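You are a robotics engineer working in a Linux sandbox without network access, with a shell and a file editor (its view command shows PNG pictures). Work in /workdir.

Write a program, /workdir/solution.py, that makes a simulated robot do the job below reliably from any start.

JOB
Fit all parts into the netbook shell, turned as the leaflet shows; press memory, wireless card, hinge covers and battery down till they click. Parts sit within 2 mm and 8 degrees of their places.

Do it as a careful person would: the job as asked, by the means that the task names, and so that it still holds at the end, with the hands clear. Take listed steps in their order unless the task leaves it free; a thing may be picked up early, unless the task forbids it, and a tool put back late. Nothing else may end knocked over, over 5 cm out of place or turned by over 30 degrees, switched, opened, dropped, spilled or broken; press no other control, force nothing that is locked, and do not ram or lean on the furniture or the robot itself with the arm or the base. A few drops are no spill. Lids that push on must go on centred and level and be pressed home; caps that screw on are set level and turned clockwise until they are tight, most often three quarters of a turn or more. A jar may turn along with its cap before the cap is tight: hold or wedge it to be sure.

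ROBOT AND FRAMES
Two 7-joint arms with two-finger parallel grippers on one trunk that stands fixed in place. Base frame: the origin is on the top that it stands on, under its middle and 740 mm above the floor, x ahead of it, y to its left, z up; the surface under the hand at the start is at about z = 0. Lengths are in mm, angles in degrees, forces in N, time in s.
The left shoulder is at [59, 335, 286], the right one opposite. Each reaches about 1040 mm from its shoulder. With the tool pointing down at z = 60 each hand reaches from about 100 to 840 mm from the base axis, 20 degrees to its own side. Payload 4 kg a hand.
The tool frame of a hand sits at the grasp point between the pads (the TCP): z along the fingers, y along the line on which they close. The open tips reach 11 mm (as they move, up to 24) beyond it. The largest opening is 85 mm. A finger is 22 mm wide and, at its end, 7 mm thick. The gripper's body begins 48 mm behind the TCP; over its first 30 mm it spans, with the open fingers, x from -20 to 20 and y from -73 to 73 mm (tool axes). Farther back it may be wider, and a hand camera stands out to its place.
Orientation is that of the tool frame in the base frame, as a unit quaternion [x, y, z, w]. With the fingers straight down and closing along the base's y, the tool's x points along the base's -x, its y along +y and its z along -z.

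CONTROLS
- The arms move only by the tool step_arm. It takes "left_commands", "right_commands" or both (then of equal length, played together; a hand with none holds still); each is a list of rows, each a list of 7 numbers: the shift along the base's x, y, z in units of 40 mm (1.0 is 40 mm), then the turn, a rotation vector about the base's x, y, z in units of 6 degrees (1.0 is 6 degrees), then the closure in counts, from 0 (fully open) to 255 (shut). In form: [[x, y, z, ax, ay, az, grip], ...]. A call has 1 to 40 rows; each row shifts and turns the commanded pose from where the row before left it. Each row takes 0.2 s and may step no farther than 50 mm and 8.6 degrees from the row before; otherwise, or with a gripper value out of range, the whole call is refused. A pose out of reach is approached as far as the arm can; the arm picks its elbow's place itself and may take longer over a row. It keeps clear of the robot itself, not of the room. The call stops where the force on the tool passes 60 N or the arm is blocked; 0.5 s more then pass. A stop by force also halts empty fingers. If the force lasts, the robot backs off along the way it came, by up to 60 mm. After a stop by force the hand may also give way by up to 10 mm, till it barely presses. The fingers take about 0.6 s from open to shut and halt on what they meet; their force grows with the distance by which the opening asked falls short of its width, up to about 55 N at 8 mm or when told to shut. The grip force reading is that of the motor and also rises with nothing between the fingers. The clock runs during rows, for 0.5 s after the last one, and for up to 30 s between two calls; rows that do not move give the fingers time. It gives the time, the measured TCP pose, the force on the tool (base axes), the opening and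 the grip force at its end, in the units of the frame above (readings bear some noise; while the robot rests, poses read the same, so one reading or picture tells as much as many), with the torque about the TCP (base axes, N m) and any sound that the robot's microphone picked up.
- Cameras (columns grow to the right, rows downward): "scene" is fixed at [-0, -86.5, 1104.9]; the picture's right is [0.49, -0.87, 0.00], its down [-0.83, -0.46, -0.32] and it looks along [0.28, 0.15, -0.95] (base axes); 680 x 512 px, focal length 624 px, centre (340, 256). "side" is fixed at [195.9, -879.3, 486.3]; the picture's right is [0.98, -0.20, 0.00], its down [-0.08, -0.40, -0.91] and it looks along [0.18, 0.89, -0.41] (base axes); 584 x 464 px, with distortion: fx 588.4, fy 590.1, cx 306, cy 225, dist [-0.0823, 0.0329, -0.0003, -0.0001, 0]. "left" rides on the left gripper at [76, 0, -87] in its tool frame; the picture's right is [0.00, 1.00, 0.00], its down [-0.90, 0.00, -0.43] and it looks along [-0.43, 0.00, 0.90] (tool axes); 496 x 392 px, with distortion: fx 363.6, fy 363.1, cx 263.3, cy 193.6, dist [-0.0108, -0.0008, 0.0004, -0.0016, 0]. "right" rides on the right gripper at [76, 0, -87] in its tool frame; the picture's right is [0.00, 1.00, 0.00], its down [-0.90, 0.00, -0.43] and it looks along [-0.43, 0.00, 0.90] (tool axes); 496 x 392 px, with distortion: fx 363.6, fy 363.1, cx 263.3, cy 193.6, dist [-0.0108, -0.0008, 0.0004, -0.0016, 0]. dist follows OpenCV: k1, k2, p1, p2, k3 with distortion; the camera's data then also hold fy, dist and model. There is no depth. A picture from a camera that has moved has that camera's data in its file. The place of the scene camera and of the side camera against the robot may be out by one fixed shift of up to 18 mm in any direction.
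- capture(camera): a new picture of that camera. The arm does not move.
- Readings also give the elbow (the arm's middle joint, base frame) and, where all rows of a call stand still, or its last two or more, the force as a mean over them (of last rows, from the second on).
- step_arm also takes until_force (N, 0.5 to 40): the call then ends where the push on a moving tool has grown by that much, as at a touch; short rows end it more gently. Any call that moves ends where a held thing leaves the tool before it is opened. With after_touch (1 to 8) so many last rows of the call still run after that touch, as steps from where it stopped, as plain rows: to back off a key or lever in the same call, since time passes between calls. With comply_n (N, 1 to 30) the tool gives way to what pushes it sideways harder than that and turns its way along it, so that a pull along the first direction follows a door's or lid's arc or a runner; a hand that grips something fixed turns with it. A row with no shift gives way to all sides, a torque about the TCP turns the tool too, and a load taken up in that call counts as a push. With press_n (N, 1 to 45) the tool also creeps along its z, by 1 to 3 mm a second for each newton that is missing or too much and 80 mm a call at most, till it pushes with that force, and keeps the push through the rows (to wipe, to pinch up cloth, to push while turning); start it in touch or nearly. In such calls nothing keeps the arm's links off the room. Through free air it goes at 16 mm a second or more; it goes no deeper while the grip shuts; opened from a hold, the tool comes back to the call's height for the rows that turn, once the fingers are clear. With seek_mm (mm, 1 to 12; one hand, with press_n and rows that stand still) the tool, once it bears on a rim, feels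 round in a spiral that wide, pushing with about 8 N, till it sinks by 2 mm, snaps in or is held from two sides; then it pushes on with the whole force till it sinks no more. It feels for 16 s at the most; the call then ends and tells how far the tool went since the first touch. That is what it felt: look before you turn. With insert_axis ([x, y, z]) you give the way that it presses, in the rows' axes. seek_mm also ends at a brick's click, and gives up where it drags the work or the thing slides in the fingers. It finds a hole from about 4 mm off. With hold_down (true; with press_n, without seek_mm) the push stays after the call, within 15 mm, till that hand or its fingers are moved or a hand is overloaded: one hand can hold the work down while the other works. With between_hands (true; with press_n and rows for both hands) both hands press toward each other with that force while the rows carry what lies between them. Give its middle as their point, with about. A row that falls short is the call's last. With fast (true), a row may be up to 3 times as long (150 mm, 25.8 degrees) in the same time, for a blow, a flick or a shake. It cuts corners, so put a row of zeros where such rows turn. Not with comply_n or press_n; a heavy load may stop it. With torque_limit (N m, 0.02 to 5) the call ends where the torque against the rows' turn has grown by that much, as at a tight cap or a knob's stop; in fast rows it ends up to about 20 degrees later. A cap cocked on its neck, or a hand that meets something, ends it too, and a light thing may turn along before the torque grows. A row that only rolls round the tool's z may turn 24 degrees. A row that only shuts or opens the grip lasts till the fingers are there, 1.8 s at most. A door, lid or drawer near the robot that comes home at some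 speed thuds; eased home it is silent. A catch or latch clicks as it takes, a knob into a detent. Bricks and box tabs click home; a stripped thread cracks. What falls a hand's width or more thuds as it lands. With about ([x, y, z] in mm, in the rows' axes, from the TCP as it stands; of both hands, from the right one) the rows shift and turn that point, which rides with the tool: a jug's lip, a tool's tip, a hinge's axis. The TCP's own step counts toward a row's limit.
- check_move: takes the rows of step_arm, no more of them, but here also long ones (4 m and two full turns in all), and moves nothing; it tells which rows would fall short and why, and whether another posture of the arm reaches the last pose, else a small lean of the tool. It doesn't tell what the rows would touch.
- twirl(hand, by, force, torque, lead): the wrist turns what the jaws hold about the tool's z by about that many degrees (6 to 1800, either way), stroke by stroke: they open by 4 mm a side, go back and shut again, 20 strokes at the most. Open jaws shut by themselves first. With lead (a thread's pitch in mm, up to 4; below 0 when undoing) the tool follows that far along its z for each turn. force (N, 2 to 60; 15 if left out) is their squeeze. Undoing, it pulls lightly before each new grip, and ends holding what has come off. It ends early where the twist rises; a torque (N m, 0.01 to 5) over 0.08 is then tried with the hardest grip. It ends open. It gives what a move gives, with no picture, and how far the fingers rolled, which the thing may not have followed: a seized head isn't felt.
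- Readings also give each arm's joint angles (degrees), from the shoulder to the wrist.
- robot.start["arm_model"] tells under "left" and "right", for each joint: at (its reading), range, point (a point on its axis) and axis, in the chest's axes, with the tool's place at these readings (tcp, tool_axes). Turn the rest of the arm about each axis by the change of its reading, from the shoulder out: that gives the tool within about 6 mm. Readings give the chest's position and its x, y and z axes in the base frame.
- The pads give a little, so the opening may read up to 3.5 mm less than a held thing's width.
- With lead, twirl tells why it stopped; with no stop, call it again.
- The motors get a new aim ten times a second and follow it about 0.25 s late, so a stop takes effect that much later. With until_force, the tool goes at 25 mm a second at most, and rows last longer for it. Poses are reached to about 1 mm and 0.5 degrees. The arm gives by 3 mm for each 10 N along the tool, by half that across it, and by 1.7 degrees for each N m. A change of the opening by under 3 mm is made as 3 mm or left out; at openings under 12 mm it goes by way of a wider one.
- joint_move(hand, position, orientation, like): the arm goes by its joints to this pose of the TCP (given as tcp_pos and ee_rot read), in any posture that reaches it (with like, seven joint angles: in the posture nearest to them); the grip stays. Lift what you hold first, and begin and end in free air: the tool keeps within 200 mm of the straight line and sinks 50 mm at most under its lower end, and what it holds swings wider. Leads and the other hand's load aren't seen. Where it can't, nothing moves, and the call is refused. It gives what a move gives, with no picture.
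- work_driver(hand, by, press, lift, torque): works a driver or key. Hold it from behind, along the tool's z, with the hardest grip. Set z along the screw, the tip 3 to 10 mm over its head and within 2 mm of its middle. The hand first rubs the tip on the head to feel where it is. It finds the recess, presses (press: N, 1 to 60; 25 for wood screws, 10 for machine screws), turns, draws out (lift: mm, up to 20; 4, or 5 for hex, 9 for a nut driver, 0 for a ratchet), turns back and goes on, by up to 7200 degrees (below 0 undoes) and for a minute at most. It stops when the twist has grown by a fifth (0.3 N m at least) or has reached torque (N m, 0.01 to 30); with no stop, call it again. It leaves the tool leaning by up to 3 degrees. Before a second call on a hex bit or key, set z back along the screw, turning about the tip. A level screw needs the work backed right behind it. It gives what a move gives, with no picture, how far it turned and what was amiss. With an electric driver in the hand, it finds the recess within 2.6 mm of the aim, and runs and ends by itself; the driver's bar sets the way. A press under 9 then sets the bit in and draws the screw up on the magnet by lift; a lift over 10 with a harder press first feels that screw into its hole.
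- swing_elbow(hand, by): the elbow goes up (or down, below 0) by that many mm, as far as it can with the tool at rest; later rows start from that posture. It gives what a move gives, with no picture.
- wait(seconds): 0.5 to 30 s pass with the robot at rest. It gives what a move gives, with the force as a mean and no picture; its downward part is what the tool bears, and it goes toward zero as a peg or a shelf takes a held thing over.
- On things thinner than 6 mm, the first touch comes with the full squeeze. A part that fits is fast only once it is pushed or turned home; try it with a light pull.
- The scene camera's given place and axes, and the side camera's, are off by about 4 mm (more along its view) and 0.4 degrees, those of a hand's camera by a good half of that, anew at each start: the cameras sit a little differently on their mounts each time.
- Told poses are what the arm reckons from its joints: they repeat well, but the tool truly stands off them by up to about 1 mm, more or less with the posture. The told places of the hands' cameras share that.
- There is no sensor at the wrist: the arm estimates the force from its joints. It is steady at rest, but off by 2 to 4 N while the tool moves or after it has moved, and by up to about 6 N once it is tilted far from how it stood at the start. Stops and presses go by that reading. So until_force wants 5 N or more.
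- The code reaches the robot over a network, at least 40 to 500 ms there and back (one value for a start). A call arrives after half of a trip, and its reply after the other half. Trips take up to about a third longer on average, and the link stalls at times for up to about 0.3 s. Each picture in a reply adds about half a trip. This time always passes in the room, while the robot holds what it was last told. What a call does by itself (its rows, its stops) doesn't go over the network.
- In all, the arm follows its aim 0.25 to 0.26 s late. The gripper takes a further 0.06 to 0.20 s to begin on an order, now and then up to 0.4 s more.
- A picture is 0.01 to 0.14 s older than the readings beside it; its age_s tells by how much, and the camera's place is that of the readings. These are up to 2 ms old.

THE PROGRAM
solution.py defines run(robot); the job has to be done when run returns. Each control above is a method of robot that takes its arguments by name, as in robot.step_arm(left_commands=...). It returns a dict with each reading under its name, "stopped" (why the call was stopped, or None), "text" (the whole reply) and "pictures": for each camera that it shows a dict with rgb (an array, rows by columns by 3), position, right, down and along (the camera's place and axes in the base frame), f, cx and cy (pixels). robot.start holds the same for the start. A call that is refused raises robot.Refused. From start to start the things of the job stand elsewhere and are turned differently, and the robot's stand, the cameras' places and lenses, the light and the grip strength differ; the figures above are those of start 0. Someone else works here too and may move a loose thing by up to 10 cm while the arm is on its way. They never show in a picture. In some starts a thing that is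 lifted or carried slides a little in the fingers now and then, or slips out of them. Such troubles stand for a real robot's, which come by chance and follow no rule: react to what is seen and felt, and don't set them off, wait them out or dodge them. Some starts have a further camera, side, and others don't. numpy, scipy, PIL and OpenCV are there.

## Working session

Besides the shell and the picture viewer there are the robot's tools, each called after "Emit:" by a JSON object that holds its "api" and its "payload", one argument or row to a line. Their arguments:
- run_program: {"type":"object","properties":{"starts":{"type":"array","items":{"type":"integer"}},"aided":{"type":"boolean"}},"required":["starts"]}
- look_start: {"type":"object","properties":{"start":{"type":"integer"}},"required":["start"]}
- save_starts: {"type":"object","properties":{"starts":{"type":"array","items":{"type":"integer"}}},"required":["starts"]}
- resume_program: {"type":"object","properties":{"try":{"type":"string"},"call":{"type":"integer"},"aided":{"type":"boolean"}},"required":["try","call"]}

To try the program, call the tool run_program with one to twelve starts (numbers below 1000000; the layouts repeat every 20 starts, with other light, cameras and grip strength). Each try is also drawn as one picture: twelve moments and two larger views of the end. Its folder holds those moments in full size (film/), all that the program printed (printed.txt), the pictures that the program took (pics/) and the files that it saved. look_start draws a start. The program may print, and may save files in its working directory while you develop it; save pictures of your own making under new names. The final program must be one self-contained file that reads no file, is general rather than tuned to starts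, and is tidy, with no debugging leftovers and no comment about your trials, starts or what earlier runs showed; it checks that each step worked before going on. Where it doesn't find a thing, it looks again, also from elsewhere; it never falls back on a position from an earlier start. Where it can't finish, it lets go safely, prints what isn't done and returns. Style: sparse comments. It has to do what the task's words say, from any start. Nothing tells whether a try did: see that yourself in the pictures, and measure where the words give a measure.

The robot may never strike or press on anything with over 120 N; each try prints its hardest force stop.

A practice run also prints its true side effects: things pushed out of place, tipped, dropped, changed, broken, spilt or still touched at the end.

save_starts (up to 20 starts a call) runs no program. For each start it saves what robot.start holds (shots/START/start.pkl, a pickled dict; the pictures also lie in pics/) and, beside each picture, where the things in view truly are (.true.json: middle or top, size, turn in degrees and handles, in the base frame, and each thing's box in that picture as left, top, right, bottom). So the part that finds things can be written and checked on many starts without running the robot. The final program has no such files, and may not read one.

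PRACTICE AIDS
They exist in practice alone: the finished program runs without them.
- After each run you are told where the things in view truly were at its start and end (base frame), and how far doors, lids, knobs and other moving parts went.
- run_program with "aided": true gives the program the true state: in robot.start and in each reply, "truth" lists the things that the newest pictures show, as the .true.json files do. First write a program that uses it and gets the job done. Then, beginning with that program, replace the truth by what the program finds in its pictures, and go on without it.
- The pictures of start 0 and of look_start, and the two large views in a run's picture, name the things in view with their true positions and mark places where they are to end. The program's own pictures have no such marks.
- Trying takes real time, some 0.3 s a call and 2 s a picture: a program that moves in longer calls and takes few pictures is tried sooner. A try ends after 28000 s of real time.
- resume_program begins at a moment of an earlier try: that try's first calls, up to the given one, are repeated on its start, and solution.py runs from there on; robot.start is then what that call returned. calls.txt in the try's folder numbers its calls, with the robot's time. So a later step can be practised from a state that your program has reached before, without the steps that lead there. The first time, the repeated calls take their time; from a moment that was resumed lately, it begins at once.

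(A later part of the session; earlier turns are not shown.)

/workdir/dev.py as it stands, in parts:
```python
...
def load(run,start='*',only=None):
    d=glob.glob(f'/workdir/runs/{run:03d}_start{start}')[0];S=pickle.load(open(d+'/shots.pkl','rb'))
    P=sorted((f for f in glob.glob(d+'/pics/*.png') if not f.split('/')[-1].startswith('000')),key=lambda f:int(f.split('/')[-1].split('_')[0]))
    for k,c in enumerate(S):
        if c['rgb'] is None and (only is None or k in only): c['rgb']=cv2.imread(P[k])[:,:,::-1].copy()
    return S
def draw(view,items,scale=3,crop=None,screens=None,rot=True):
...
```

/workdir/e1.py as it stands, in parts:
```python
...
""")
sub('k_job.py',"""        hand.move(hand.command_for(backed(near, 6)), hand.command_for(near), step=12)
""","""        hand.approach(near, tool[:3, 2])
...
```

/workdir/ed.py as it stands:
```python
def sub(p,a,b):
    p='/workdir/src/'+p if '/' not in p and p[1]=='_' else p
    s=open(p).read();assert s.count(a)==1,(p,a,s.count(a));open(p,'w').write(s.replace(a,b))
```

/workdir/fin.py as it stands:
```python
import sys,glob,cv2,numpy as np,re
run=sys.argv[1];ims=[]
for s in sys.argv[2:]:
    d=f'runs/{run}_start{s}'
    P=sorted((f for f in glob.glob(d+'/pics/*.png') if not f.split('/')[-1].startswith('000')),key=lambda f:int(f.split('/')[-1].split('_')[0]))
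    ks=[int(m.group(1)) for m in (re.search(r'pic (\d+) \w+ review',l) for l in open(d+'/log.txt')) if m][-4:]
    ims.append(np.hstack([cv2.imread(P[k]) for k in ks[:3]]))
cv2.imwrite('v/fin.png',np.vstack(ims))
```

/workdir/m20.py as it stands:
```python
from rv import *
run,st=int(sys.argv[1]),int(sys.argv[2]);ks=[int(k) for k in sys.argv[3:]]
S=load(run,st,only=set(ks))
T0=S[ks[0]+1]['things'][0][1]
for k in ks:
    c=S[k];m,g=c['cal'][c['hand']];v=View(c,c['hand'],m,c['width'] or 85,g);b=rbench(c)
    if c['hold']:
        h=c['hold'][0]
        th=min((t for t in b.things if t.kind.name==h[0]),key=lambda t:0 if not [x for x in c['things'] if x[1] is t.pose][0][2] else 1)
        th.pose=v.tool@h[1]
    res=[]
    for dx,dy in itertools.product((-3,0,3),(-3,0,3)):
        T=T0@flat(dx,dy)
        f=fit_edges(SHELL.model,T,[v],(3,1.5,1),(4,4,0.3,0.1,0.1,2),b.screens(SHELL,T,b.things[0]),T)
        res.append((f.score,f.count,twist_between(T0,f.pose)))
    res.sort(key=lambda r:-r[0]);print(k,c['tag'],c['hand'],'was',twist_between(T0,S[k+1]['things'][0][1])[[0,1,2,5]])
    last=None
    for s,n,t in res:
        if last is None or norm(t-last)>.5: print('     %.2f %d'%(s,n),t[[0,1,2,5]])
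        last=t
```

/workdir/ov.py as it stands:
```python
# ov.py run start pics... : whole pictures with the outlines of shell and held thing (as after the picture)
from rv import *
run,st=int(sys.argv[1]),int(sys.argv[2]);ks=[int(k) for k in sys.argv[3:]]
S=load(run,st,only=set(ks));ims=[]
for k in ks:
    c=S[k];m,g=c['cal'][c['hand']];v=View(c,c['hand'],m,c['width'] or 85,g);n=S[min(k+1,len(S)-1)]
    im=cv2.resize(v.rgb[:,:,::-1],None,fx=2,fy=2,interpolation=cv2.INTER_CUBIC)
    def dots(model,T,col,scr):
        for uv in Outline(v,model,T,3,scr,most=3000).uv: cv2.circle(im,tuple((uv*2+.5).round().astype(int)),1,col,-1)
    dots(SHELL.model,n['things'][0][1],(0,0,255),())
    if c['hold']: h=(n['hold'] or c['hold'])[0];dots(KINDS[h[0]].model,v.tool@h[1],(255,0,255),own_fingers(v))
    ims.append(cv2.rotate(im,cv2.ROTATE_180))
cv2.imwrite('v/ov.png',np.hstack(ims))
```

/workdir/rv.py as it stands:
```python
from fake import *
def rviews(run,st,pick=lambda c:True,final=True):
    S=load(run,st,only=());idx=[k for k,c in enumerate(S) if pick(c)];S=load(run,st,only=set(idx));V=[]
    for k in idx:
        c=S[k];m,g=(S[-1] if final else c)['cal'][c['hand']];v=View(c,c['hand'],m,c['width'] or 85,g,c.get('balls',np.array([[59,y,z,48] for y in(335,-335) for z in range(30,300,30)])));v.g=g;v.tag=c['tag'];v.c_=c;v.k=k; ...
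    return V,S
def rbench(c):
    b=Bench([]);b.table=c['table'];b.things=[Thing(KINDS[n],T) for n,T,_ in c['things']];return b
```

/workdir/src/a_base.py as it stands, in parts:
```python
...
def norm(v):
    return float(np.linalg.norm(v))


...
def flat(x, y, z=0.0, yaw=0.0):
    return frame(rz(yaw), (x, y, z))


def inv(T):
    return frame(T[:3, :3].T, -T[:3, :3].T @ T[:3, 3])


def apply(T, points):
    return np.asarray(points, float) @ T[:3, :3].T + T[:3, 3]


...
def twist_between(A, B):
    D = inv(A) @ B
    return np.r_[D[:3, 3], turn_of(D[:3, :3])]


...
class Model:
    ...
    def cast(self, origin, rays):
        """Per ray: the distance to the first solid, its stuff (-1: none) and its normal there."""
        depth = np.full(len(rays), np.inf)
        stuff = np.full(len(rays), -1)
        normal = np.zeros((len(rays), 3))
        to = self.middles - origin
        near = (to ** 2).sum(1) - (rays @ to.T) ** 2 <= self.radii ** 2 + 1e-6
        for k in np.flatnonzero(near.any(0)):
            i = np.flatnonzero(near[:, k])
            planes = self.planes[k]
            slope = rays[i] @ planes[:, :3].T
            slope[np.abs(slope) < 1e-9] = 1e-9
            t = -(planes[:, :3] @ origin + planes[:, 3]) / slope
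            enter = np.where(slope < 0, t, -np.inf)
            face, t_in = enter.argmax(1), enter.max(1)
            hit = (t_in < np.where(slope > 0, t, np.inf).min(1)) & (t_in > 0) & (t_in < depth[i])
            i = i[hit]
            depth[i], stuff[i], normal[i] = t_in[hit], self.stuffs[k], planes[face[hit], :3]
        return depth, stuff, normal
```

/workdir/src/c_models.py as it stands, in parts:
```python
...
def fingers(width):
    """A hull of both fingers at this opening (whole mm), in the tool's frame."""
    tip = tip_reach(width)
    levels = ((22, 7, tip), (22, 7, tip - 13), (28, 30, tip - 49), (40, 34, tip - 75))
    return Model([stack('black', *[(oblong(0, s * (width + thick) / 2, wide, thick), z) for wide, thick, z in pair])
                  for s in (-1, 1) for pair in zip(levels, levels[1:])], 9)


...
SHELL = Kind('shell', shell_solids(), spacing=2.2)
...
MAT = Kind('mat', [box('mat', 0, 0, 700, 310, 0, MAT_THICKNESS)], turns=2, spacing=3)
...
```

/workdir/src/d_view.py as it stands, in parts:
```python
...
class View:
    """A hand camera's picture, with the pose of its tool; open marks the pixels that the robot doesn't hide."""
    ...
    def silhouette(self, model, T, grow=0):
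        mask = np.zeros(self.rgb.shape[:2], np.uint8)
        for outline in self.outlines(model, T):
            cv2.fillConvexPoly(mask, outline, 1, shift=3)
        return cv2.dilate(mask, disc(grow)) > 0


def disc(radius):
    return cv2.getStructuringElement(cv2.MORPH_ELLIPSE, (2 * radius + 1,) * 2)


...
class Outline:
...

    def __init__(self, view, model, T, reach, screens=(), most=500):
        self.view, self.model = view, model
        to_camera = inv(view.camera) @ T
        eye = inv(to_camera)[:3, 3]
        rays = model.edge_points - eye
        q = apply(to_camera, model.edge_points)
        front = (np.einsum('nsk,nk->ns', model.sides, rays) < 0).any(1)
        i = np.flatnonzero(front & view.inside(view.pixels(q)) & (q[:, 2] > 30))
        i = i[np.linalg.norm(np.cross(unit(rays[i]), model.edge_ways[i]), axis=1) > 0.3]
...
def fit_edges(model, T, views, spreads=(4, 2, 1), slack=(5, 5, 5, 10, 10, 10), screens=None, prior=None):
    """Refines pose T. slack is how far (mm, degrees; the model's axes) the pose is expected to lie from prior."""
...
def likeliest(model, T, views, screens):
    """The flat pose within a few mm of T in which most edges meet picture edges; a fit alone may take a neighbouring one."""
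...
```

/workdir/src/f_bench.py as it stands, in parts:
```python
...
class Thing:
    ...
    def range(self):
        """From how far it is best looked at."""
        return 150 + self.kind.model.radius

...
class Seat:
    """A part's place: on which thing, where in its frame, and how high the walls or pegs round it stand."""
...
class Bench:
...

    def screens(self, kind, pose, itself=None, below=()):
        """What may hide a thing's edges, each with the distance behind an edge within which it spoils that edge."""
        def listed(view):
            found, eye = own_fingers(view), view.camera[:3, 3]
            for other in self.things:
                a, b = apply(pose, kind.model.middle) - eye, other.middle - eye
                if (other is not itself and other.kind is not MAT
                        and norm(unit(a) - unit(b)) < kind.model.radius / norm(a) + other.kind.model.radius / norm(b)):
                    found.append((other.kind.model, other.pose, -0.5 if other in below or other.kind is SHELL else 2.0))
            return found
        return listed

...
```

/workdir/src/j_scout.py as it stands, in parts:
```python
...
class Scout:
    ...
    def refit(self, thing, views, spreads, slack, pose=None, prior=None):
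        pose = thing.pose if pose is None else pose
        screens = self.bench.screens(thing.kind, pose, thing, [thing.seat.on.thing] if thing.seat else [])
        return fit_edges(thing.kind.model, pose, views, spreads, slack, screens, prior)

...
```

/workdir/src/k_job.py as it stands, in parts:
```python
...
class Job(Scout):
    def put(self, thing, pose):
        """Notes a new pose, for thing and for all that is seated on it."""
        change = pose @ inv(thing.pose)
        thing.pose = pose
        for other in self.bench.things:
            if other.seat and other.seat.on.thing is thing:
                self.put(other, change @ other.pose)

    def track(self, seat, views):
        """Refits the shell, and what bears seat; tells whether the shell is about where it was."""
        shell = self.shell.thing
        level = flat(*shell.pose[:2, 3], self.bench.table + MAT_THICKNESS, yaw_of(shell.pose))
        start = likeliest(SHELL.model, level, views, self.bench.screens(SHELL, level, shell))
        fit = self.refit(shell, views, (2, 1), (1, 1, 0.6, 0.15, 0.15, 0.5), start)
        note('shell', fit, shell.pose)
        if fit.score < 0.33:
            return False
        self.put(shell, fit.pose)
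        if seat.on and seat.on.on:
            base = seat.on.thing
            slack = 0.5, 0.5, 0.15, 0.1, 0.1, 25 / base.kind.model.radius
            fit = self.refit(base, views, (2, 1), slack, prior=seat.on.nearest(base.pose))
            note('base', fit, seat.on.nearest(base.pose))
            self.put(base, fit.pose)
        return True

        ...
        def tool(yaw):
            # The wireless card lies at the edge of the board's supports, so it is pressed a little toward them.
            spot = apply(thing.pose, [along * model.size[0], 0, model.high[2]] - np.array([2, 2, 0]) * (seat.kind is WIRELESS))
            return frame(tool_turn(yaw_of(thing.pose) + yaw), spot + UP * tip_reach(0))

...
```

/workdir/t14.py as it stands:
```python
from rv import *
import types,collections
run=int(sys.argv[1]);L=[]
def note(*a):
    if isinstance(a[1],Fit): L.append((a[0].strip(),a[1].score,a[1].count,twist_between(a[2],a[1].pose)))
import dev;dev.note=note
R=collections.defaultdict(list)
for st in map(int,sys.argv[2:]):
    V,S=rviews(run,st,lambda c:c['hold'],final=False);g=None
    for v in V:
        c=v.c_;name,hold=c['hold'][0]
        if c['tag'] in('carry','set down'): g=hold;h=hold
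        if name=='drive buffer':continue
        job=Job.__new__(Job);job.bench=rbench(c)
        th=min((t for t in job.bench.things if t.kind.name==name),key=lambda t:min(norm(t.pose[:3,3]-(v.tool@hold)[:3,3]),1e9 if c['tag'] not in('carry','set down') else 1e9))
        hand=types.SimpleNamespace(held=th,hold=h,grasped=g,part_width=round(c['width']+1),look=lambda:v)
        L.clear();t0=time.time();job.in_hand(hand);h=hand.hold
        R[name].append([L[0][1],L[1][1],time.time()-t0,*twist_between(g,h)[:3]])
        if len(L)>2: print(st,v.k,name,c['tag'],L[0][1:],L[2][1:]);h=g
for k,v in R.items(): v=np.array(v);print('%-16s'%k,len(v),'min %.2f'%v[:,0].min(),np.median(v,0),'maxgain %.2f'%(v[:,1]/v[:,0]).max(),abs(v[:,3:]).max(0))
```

View /workdir/v/a.png

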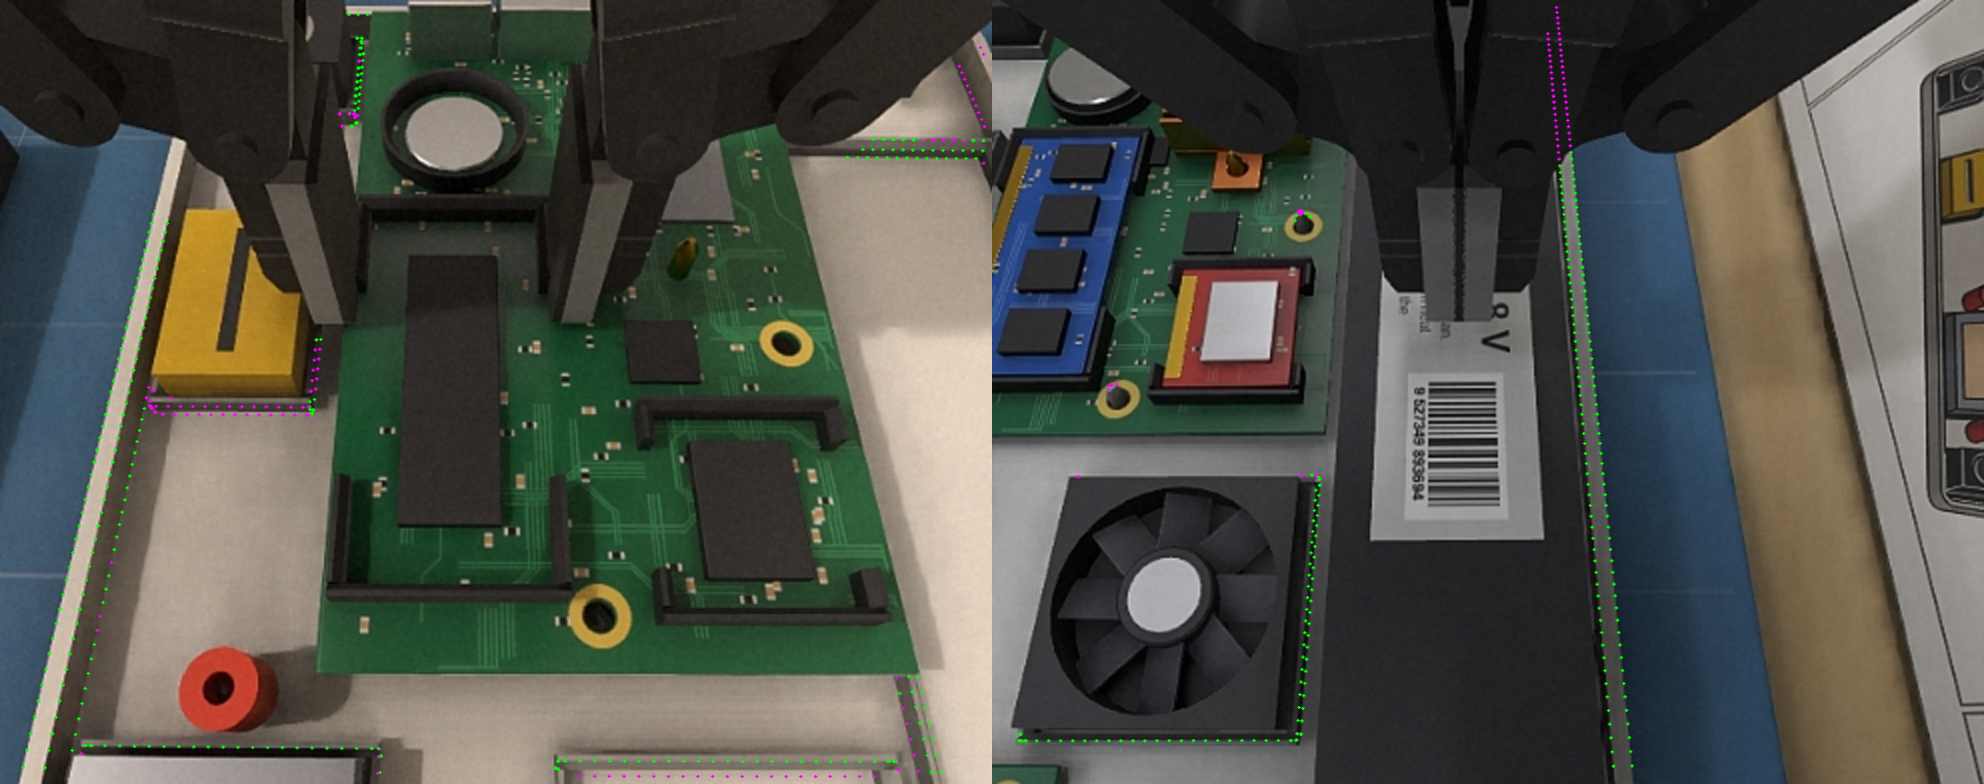

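```bash
cd /workdir && cat > e2.py <<'EOF'
from ed import sub
sub('a_base.py', '''        return depth, stuff, normal
''', '''        return depth, stuff, normal


class Assembly(Model):
    """The edges and solids of several things together, in the frame of the first."""

    def __init__(self, things):
        parts = [(thing.kind.model, inv(things[0].pose) @ thing.pose) for thing in things]
        self.planes = [planes @ inv(T) for model, T in parts for planes in model.planes]
        fields = [(model.stuffs, model.radii, apply(T, model.middles), apply(T, model.edge_points),
                   model.edge_ways @ T[:3, :3].T, model.sides @ T[:3, :3].T) for model, T in parts]
        self.stuffs, self.radii, self.middles, self.edge_points, self.edge_ways, self.sides = map(np.concatenate, zip(*fields))
''')
sub('d_view.py', "screens=(), most=500):", "screens=(), most=700):")
sub('f_bench.py', '''    def screens(self, kind, pose, itself=None, below=()):''', '''    def screens(self, kind, pose, own=(), below=()):''')
sub('f_bench.py', "if (other is not itself and other.kind is not MAT", "if (other not in own and other.kind is not MAT")
sub('j_scout.py', "self.bench.screens(thing.kind, pose, thing, ", "self.bench.screens(thing.kind, pose, [thing], ")
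sub('k_job.py', '''        start = likeliest(SHELL.model, level, views, self.bench.screens(SHELL, level, shell))
        fit = self.refit(shell, views, (2, 1), (1, 1, 0.6, 0.15, 0.15, 0.5), start)
''', '''        built = [shell] + [other.thing for other in self.seats if other.thing]
        model, screens = Assembly(built), self.bench.screens(SHELL, level, built)
        fit = fit_edges(model, likeliest(model, level, views, screens), views, (2, 1), (1, 1, 0.6, 0.15, 0.15, 0.5), screens)
''')
EOF
python e2.py; cat > t20.py <<'EOF'
# t20.py run starts : replays track with a perturbed start
from rv import *
import dev
run=int(sys.argv[1]);rng=np.random.default_rng(1);last=[]
dev.note=lambda *a:last.append(a[1])
for st in map(int,sys.argv[2:]):
    S=load(run,st,only=());ks=[k for k,c in enumerate(S[:-1]) if c['tag'] in('carry','press') or (c['tag']=='hover' and S[k-1]['tag']=='carry')]
    S=load(run,st,only=set(ks));D=[];t0=time.time()
    for k in ks:
        c=S[k];m,g=c['cal'][c['hand']];v=View(c,c['hand'],m,c['width'] or 85,g,np.array([[59,y,z,48] for y in(335,-335) for z in range(30,300,30)]));b=rbench(c)
        after=S[k+1]['things'][0][1];name='-'
        j=Job.__new__(Job);j.bench=b;j.shell=Seat(SHELL,None,0,0,0,0);j.shell.thing=b.things[0];res=[];j.seats=[]
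        for t,x in zip(b.things,c['things']):
            if x[2]: s=Seat(t.kind,j.shell,0,0,0,0);s.thing,t.seat=t,s;j.seats.append(s)
        if c['hold']:
            h=c['hold'][0];name=h[0]
            i=min((i for i,x in enumerate(c['things']) if x[0]==h[0] and not x[2]),key=lambda i:norm((S[k+1]['things'][i][1]-v.tool@h[1])[:3,3]) if i<len(S[k+1]['things']) else 999)
            b.things[i].pose=v.tool@h[1]
        for d in((0,0,0),(*rng.uniform(-3,3,2),rng.uniform(-.7,.7))):
            j.put(b.things[0],c['things'][0][1]@flat(d[0],d[1],0,d[2]));ok=j.track(j.shell,[v]);T=b.things[0].pose
            res.append((twist_between(after,T)[[0,1,2,5]],last[-1].score,last[-1].count))
        D.append(np.r_[res[0][0],T[2,3]-b.table-8,res[0][1]])
        if any(norm(r[0][:2])>.6 or abs(r[0][3])>.3 for r in res): print('  ',k,c['tag'],name,*['%s %.2f n%d'%r for r in res])
    D=np.array(D);print(st,len(D),'mean',D.mean(0),'sd',D.std(0),'smin %.2f %.1fs'%(D[:,-1].min(),(time.time()-t0)/len(D)/2),flush=True)
EOF
export OMP_NUM_THREADS=1 OPENBLAS_NUM_THREADS=1; (python t20.py 15 9 7 1 3 5 8 > v/o1.txt 2>&1 &  python t20.py 15 14 10 11 12 13 15 > v/o2.txt 2>&1; wait); cat v/o1.txt v/o2.txt
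```

```text
   105 carry main board [-0.05 -3.03 -0.04  0.06] 0.58 n700 [ 0.02 -3.16 -0.15  0.01] 0.57 n700
   106 hover main board [-0.06 -3.    0.12 -0.02] 0.60 n533 [-0.09 -2.97  0.14 -0.  ] 0.60 n533
   122 carry main board [-0.63 -1.95  2.48  0.08] 0.59 n700 [-0.61 -1.95  2.48  0.06] 0.59 n700
   123 hover main board [-0.04 -1.73  2.54 -0.03] 0.50 n533 [-0.73 -1.7   2.6  -0.  ] 0.56 n537
   138 carry main board [-0.77  0.82  1.96 -0.05] 0.68 n516 [-0.75  0.83  1.96 -0.05] 0.68 n515
   139 hover main board [-1.15  0.88  1.66  0.01] 0.58 n537 [-1.12  0.89  1.68  0.02] 0.59 n536
   226 carry battery [ 0.48 -0.57 -0.63  0.03] 0.57 n700 [ 0.49 -0.57 -0.64  0.  ] 0.57 n700
   232 press - [ 0.04  0.09 -0.   -0.22] 0.32 n700 [-1.08 -1.03 -0.   -0.12] 0.32 n700
   233 press - [ 0.06 -0.19  0.24  0.03] 0.25 n700 [2.88 1.46 0.25 0.44] 0.25 n700
   234 press - [-0.2   0.15  0.29  0.07] 0.29 n700 [1.35 0.74 0.29 0.65] 0.30 n700
   235 press - [-0.5  -0.26 -0.16  0.01] 0.26 n700 [ 0.64 -0.26 -0.16 -0.58] 0.26 n700
9 47 mean [-0.03 -0.18  0.12 -0.    0.32  0.56] sd [0.26 0.74 0.65 0.06 0.19 0.11] smin 0.25 0.2s
   103 hover main board [-0.79 -0.08 -0.34  0.01] 0.58 n622 [-0.79 -0.08 -0.35  0.01] 0.58 n621
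   229 press - [-0.06 -0.01 -0.16  0.  ] 0.22 n700 [ 2.5   0.72 -0.16 -0.53] 0.23 n700
   230 press - [-0.69 -0.06  0.05  0.06] 0.26 n700 [-3.01 -0.27  0.05 -0.51] 0.24 n700
   231 press - [-0.42 -0.62 -0.05  0.08] 0.24 n700 [ 0.37  0.07 -0.05 -0.57] 0.24 n700
7 51 mean [-0.04 -0.04 -0.02 -0.01  0.18  0.51] sd [0.21 0.14 0.16 0.07 0.23 0.12] smin 0.22 0.2s
   206 carry battery [ 0.42 -0.45 -0.59  0.11] 0.54 n700 [ 0.38 -0.42 -0.57  0.11] 0.54 n700
   213 press - [-0.24  0.53 -0.07  0.  ] 0.32 n700 [-2.22  1.22 -0.08 -0.65] 0.32 n700
   214 press - [-0.08 -0.03  0.32 -0.02] 0.24 n700 [-2.53 -1.77  0.32  0.66] 0.24 n700
   215 press - [0.08 0.68 0.1  0.03] 0.29 n700 [ 1.43  2.89  0.1  -0.6 ] 0.28 n700
   216 press - [-0.01 -0.51 -0.42 -0.04] 0.24 n700 [ 1.08 -0.87 -0.42 -0.15] 0.24 n700
1 43 mean [ 0.    0.01 -0.07  0.02  0.24  0.55] sd [0.1  0.18 0.16 0.04 0.16 0.12] smin 0.24 0.2s
   215 carry battery [ 0.77  0.23  0.27 -0.19] 0.60 n700 [ 0.78  0.24  0.3  -0.2 ] 0.60 n700
   216 hover battery [ 0.83 -0.02  0.24  0.04] 0.51 n700 [ 0.83 -0.02  0.24  0.04] 0.51 n700
   225 press - [-0.13  0.29 -0.2  -0.11] 0.38 n700 [-0.26  0.61 -0.28 -0.26] 0.38 n700
   226 press - [ 0.79  0.22  0.07 -0.2 ] 0.40 n700 [ 0.75  0.21  0.03 -0.17] 0.41 n700
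3 43 mean [ 0.04  0.09  0.02 -0.02  0.    0.56] sd [0.23 0.1  0.15 0.06 0.16 0.09] smin 0.37 0.2s
   130 hover memory module [ 0.76  0.02 -0.18  0.04] 0.52 n700 [ 0.77  0.01 -0.18  0.02] 0.52 n700
   216 press - [ 0.86  0.07 -0.05  0.01] 0.44 n700 [ 0.9   0.04 -0.02  0.06] 0.44 n700
5 43 mean [ 0.07  0.03 -0.02 -0.01  0.18  0.59] sd [0.2  0.08 0.15 0.06 0.19 0.09] smin 0.38 0.2s
   111 hover main board [-0.8  -0.05 -0.23 -0.01] 0.54 n580 [-0.8  -0.05 -0.23 -0.  ] 0.54 n582
   213 press - [ 0.7   0.04 -0.07  0.  ] 0.43 n700 [ 0.68  0.08 -0.09 -0.08] 0.43 n700
8 43 mean [-0.04  0.    0.01 -0.01  0.08  0.6 ] sd [0.18 0.1  0.13 0.05 0.19 0.1 ] smin 0.34 0.2s
   116 carry main board [-0.   -2.69  0.95 -0.79] 0.59 n699 [ 0.01 -2.69  0.96 -0.79] 0.59 n699
   117 hover main board [-0.62 -3.37 -0.4  -0.07] 0.53 n519 [ 0.13 -3.86 -1.41 -0.18] 0.43 n524
   132 carry main board [-0.01 -3.5  -1.21  0.11] 0.59 n689 [ 0.01 -3.47 -1.23  0.14] 0.59 n689
   133 hover main board [ 0.04 -3.12 -0.27  0.07] 0.59 n556 [ 0.06 -3.07 -0.29  0.1 ] 0.58 n554
   248 press - [-0.34 -0.35 -0.1  -0.01] 0.32 n700 [-1.15 -0.66 -0.1  -0.19] 0.33 n700
   251 press - [ 0.64  0.04 -0.31  0.13] 0.42 n700 [ 0.65  0.05 -0.3   0.12] 0.41 n700
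14 45 mean [ 0.02 -0.29 -0.2  -0.01  0.41  0.57] sd [0.19 0.91 0.27 0.14 0.25 0.09] smin 0.32 0.2s
   208 press - [ 0.9   0.05 -0.08 -0.05] 0.39 n700 [ 0.89  0.04 -0.07 -0.03] 0.40 n700
10 43 mean [ 0.03  0.03 -0.02  0.    0.03  0.62] sd [0.16 0.07 0.11 0.05 0.16 0.1 ] smin 0.38 0.2s
   112 carry main board [-0.75 -0.04 -0.16 -0.13] 0.50 n647 [-0.79 -0.05 -0.18 -0.15] 0.50 n649
   113 hover main board [-0.74 -0.13 -0.45  0.12] 0.46 n493 [-0.74 -0.16 -0.46  0.1 ] 0.44 n498
   304 carry battery [ 0.59 -0.77 -0.17  0.4 ] 0.49 n700 [ 0.61 -0.77 -0.14  0.43] 0.50 n700
   305 hover battery [ 0.64 -0.33 -0.25  0.46] 0.41 n700 [ 0.63 -0.27 -0.2   0.36] 0.42 n700
   311 press - [ 0.43 -0.39 -0.12  0.03] 0.33 n700 [-1.35 -1.27 -0.12  0.09] 0.33 n700
   312 press - [-0.31 -0.05  0.29  0.03] 0.32 n700 [-0.74 -2.31  0.29  0.69] 0.31 n700
   314 press - [ 0.01  0.45 -0.25 -0.09] 0.32 n700 [ 2.68  2.32 -0.25  0.58] 0.31 n700
   315 press - [ 0.67  0.08 -0.19 -0.01] 0.38 n700 [ 0.68  0.06 -0.17  0.02] 0.38 n700
11 41 mean [ 0.04 -0.03 -0.07  0.02  0.18  0.57] sd [0.27 0.17 0.13 0.11 0.25 0.12] smin 0.32 0.2s
   155 hover main board [-0.63 -0.03 -0.26  0.08] 0.54 n593 [-0.54 -0.01 -0.21  0.05] 0.54 n587
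   256 carry battery [ 0.74  0.35  0.89 -0.06] 0.60 n700 [ 0.73  0.34  0.88 -0.06] 0.59 n700
   257 hover battery [0.67 0.02 0.28 0.02] 0.56 n700 [0.67 0.03 0.29 0.01] 0.56 n700
   262 press - [-0.68  0.07 -0.04 -0.  ] 0.37 n700 [-0.71  0.09 -0.04  0.02] 0.37 n700
   263 press - [ 0.61  0.    0.2  -0.03] 0.30 n700 [-1.89 -1.12  0.2  -0.38] 0.31 n700
   266 press - [ 0.75  0.03  0.16 -0.  ] 0.38 n700 [0.75 0.02 0.17 0.01] 0.38 n700
12 43 mean [ 0.02  0.07 -0.   -0.02 -0.01  0.58] sd [0.28 0.12 0.2  0.07 0.18 0.1 ] smin 0.30 0.2s
   209 hover main board [-0.84 -0.06 -0.3   0.01] 0.56 n605 [-0.84 -0.06 -0.3   0.  ] 0.56 n604
   311 carry battery [ 0.71  0.6   1.14 -0.12] 0.53 n700 [ 0.75  0.62  1.18 -0.08] 0.52 n700
   312 hover battery [ 0.57  1.01  1.62 -1.03] 0.50 n700 [ 0.57  0.99  1.6  -1.  ] 0.51 n700
   317 press - [-0.63 -0.03 -0.04 -0.04] 0.38 n700 [-0.62 -0.04 -0.05 -0.03] 0.36 n700
   318 press - [ 0.43  0.03  0.12 -0.06] 0.32 n700 [-0.85  0.69  0.12  0.41] 0.31 n700
   321 press - [ 0.9   0.07  0.22 -0.06] 0.39 n700 [ 0.91  0.07  0.24 -0.05] 0.39 n700
13 41 mean [ 0.04  0.04  0.04 -0.05  0.28  0.58] sd [0.28 0.2  0.34 0.17 0.22 0.11] smin 0.32 0.2s
   126 carry main board [-0.65 -0.03 -0.11 -0.18] 0.60 n644 [-0.64 -0.04 -0.12 -0.19] 0.60 n643
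   232 carry battery [ 0.47  0.65  0.49 -0.28] 0.59 n700 [ 0.48  0.64  0.47 -0.31] 0.60 n700
   238 press - [-0.98 -0.13 -0.03 -0.08] 0.33 n700 [ 0.94 -1.71 -0.03  0.34] 0.33 n700
15 43 mean [-0.01  0.04  0.   -0.01  0.04  0.58] sd [0.23 0.12 0.17 0.07 0.21 0.1 ] smin 0.33 0.2s
```

```bash
cd /workdir && export OMP_NUM_THREADS=1 OPENBLAS_NUM_THREADS=1 && cat > m24.py <<'EOF'
from rv import *
ims=[]
for st,k in [map(int,a.split(':')) for a in sys.argv[2:]]:
    S=load(int(sys.argv[1]),st,only={k});c=S[k];m,g=c['cal'][c['hand']];v=View(c,c['hand'],m,c['width'] or 85,g);n=S[k+1];b=rbench(n);T=b.things[0].pose
    built=[t for t,x in zip(b.things,n['things']) if x[2] or t.kind is SHELL]
    if c['hold']:
        h=c['hold'][0];th=[t for t in b.things if t.kind.name==h[0]][0];th.pose=v.tool@h[1]
    im=draw(v,[(Assembly(built),T)],2,screens=b.screens(SHELL,T,built),rot=False)
    e=cv2.resize(cv2.morphologyEx(v.silhouette(fingers(round(v.width)),v.tool).astype(np.uint8),cv2.MORPH_GRADIENT,disc(1)),None,fx=2,fy=2)>0;im[e]=(0,200,255)
    ims.append(cv2.rotate(im,cv2.ROTATE_180))
cv2.imwrite('v/a.png',np.hstack(ims))
EOF
python m24.py 15 7:229 1:214
```

```text
(no output)
```

View /workdir/v/a.png

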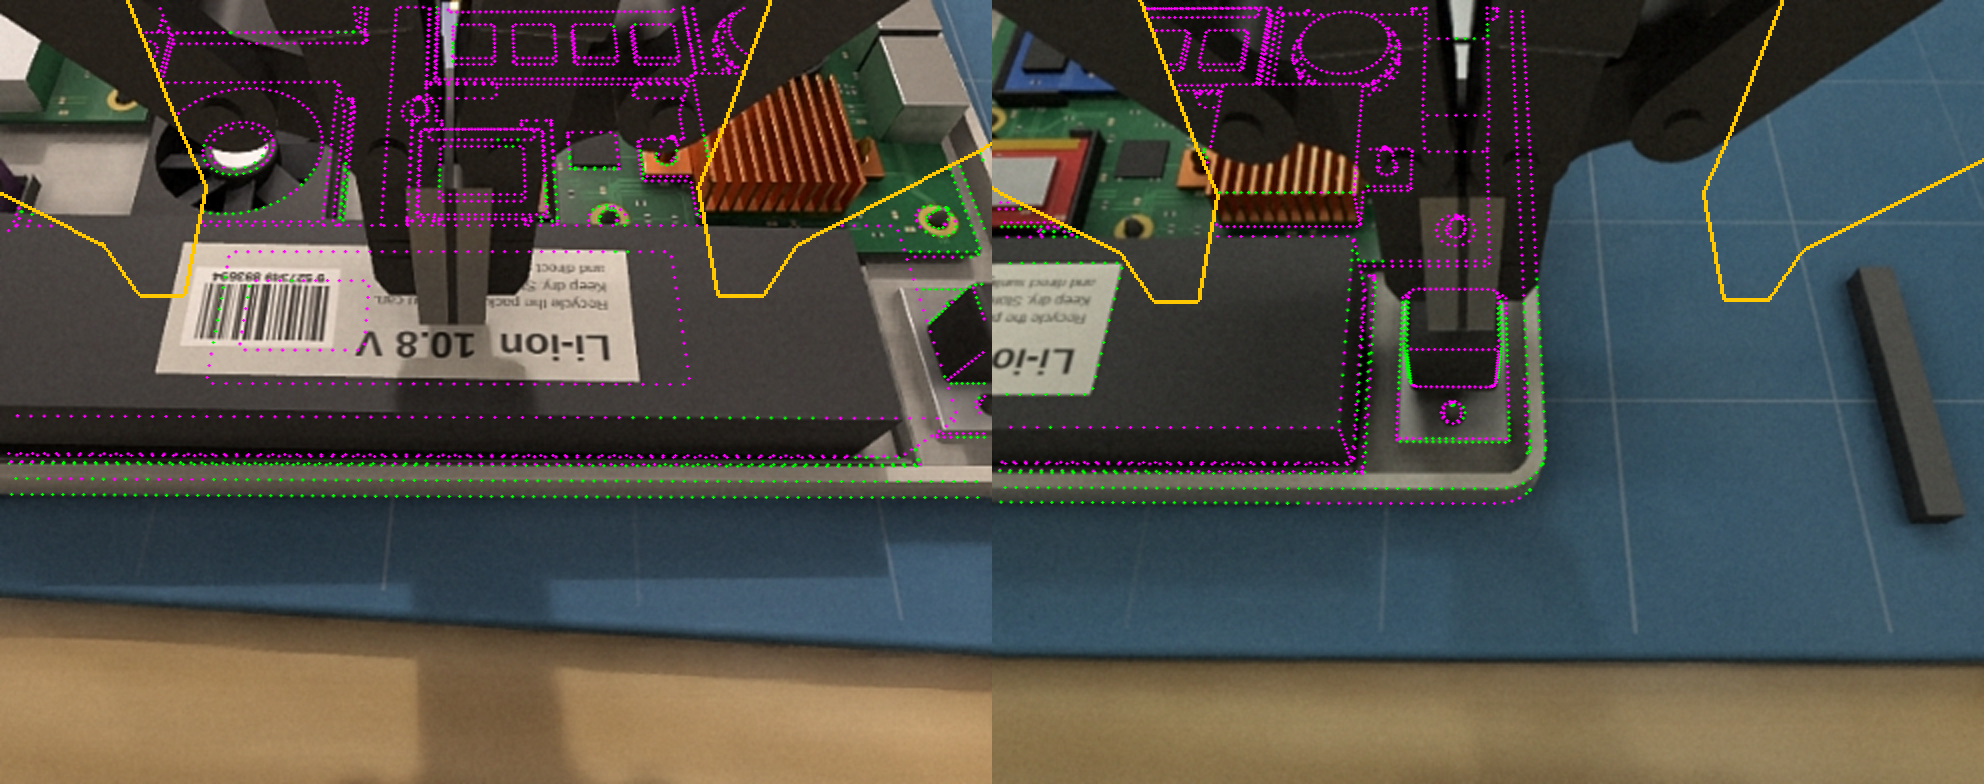

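```bash
cd /workdir && export OMP_NUM_THREADS=1 OPENBLAS_NUM_THREADS=1 && sed -i "s/c\['width'\] or 85/(85 if c['width'] is None else c['width'])/" rv.py t20.py m24.py ov.py at.py ih.py fin.py m20.py t14.py; (python t20.py 15 9 7 1 3 5 8 > v/o1.txt 2>&1 &  python t20.py 15 14 10 11 12 13 15 > v/o2.txt 2>&1; wait); cat v/o1.txt v/o2.txt | grep -v "main board"
```

```text
   226 carry battery [ 0.48 -0.57 -0.63  0.03] 0.57 n700 [ 0.49 -0.57 -0.64  0.  ] 0.57 n700
9 47 mean [-0.02 -0.17  0.1  -0.01  0.3   0.58] sd [0.25 0.74 0.65 0.06 0.18 0.07] smin 0.43 0.2s
7 51 mean [-0.02 -0.02 -0.03 -0.01  0.18  0.54] sd [0.18 0.1  0.15 0.07 0.23 0.08] smin 0.40 0.2s
   206 carry battery [ 0.42 -0.45 -0.59  0.11] 0.54 n700 [ 0.38 -0.42 -0.57  0.11] 0.54 n700
1 43 mean [-0.    0.   -0.07  0.02  0.23  0.57] sd [0.11 0.09 0.13 0.05 0.16 0.08] smin 0.42 0.2s
   215 carry battery [ 0.77  0.23  0.27 -0.19] 0.60 n700 [ 0.78  0.24  0.3  -0.2 ] 0.60 n700
   216 hover battery [ 0.83 -0.02  0.24  0.04] 0.51 n700 [ 0.83 -0.02  0.24  0.04] 0.51 n700
   226 press - [ 0.8   0.22  0.01 -0.17] 0.46 n700 [ 0.74  0.27  0.01 -0.24] 0.45 n700
3 43 mean [ 0.04  0.08  0.02 -0.02  0.01  0.58] sd [0.23 0.09 0.15 0.06 0.15 0.07] smin 0.46 0.2s
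   130 hover memory module [ 0.76  0.02 -0.18  0.04] 0.52 n700 [ 0.77  0.01 -0.18  0.02] 0.52 n700
   216 press - [ 0.9   0.03 -0.14  0.07] 0.49 n700 [ 0.9   0.01 -0.09  0.1 ] 0.48 n700
5 43 mean [ 0.08  0.02 -0.01 -0.01  0.19  0.6 ] sd [0.2  0.06 0.14 0.05 0.18 0.07] smin 0.49 0.2s
   213 press - [ 0.73  0.04 -0.15 -0.01] 0.44 n700 [ 0.74  0.06 -0.19 -0.03] 0.45 n700
8 43 mean [-0.03 -0.01  0.02 -0.01  0.09  0.61] sd [0.17 0.07 0.11 0.03 0.2  0.08] smin 0.44 0.2s
   251 press - [ 0.67  0.   -0.47  0.22] 0.43 n700 [ 0.66  0.02 -0.44  0.2 ] 0.43 n700
14 45 mean [ 0.03 -0.28 -0.2  -0.    0.41  0.58] sd [0.18 0.92 0.27 0.14 0.25 0.07] smin 0.43 0.2s
   208 press - [ 0.89  0.08 -0.12 -0.11] 0.44 n700 [ 0.88  0.08 -0.11 -0.13] 0.44 n700
10 43 mean [ 0.03  0.03 -0.02  0.    0.03  0.63] sd [0.15 0.06 0.11 0.05 0.16 0.07] smin 0.44 0.2s
   304 carry battery [ 0.59 -0.77 -0.17  0.4 ] 0.49 n700 [ 0.61 -0.77 -0.14  0.43] 0.50 n700
   305 hover battery [ 0.64 -0.33 -0.25  0.46] 0.41 n700 [ 0.63 -0.27 -0.2   0.36] 0.42 n700
   315 press - [ 0.76  0.04 -0.25  0.02] 0.41 n700 [ 0.77  0.05 -0.31  0.06] 0.41 n700
11 41 mean [ 0.03 -0.03 -0.08  0.03  0.16  0.58] sd [0.27 0.14 0.12 0.11 0.24 0.1 ] smin 0.41 0.2s
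   256 carry battery [ 0.74  0.35  0.89 -0.06] 0.60 n700 [ 0.73  0.34  0.88 -0.06] 0.59 n700
   257 hover battery [0.67 0.02 0.28 0.02] 0.56 n700 [0.67 0.03 0.29 0.01] 0.56 n700
   262 press - [-0.71  0.05 -0.    0.02] 0.53 n700 [-0.72  0.06 -0.01  0.03] 0.53 n700
   266 press - [ 0.77  0.08  0.03 -0.1 ] 0.45 n700 [ 0.76  0.08  0.02 -0.1 ] 0.45 n700
12 43 mean [ 0.01  0.08 -0.01 -0.02 -0.02  0.59] sd [0.27 0.12 0.2  0.07 0.19 0.07] smin 0.45 0.2s
   311 carry battery [ 0.71  0.6   1.14 -0.12] 0.53 n700 [ 0.75  0.62  1.18 -0.08] 0.52 n700
   312 hover battery [ 0.57  1.01  1.62 -1.03] 0.50 n700 [ 0.57  0.99  1.6  -1.  ] 0.51 n700
   317 press - [-0.66 -0.05 -0.07 -0.  ] 0.53 n700 [-0.64 -0.05 -0.08 -0.01] 0.53 n700
   321 press - [ 0.89  0.13  0.06 -0.12] 0.44 n700 [ 0.94  0.09  0.15 -0.09] 0.44 n700
13 41 mean [ 0.03  0.03  0.03 -0.04  0.28  0.6 ] sd [0.27 0.2  0.34 0.16 0.22 0.09] smin 0.44 0.2s
   232 carry battery [ 0.47  0.65  0.49 -0.28] 0.59 n700 [ 0.48  0.64  0.47 -0.31] 0.60 n700
   238 press - [-0.63  0.29  0.17  0.04] 0.50 n700 [-0.64  0.29  0.18  0.06] 0.50 n700
15 43 mean [-0.    0.05  0.01 -0.01  0.05  0.6 ] sd [0.2  0.13 0.17 0.07 0.21 0.07] smin 0.45 0.2s
```

```bash
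cd /workdir && export OMP_NUM_THREADS=1 OPENBLAS_NUM_THREADS=1 && python m24.py 15 10:208 11:305; sed 's/for d in((0,0,0),(\*rng.uniform(-3,3,2),rng.uniform(-.7,.7))):/for d in((*(rng.uniform(9,20)*unit(rng.normal(size=2))),rng.uniform(-1,1)),(*rng.uniform(-60,60,2),rng.uniform(-10,10))):/; s/        if any(norm.*/        for r in res: W.append(r[1])/; s/^run=int/W=[];run=int/' t20.py > t21.py; echo "print(np.sort(W)[::-1][:30],np.median(W))" >> t21.py; python t21.py 15 3 11
```

```text
3 43 mean [-0.19 -5.68 -0.05 -0.11 -0.05  0.23] sd [10.25  9.59  0.22  0.59  0.22  0.09] smin 0.10 0.2s
11 41 mean [ 3.45 -0.99  0.02  0.04  0.28  0.24] sd [ 9.89 10.14  0.24  0.57  0.25  0.11] smin 0.10 0.2s
[0.74 0.63 0.45 0.39 0.35 0.35 0.33 0.32 0.32 0.32 0.31 0.31 0.3  0.3  0.3  0.29 0.29 0.29 0.29 0.29 0.28 0.28 0.28 0.28 0.27 0.27 0.27 0.27 0.27 0.26] 0.13870368651839937
```

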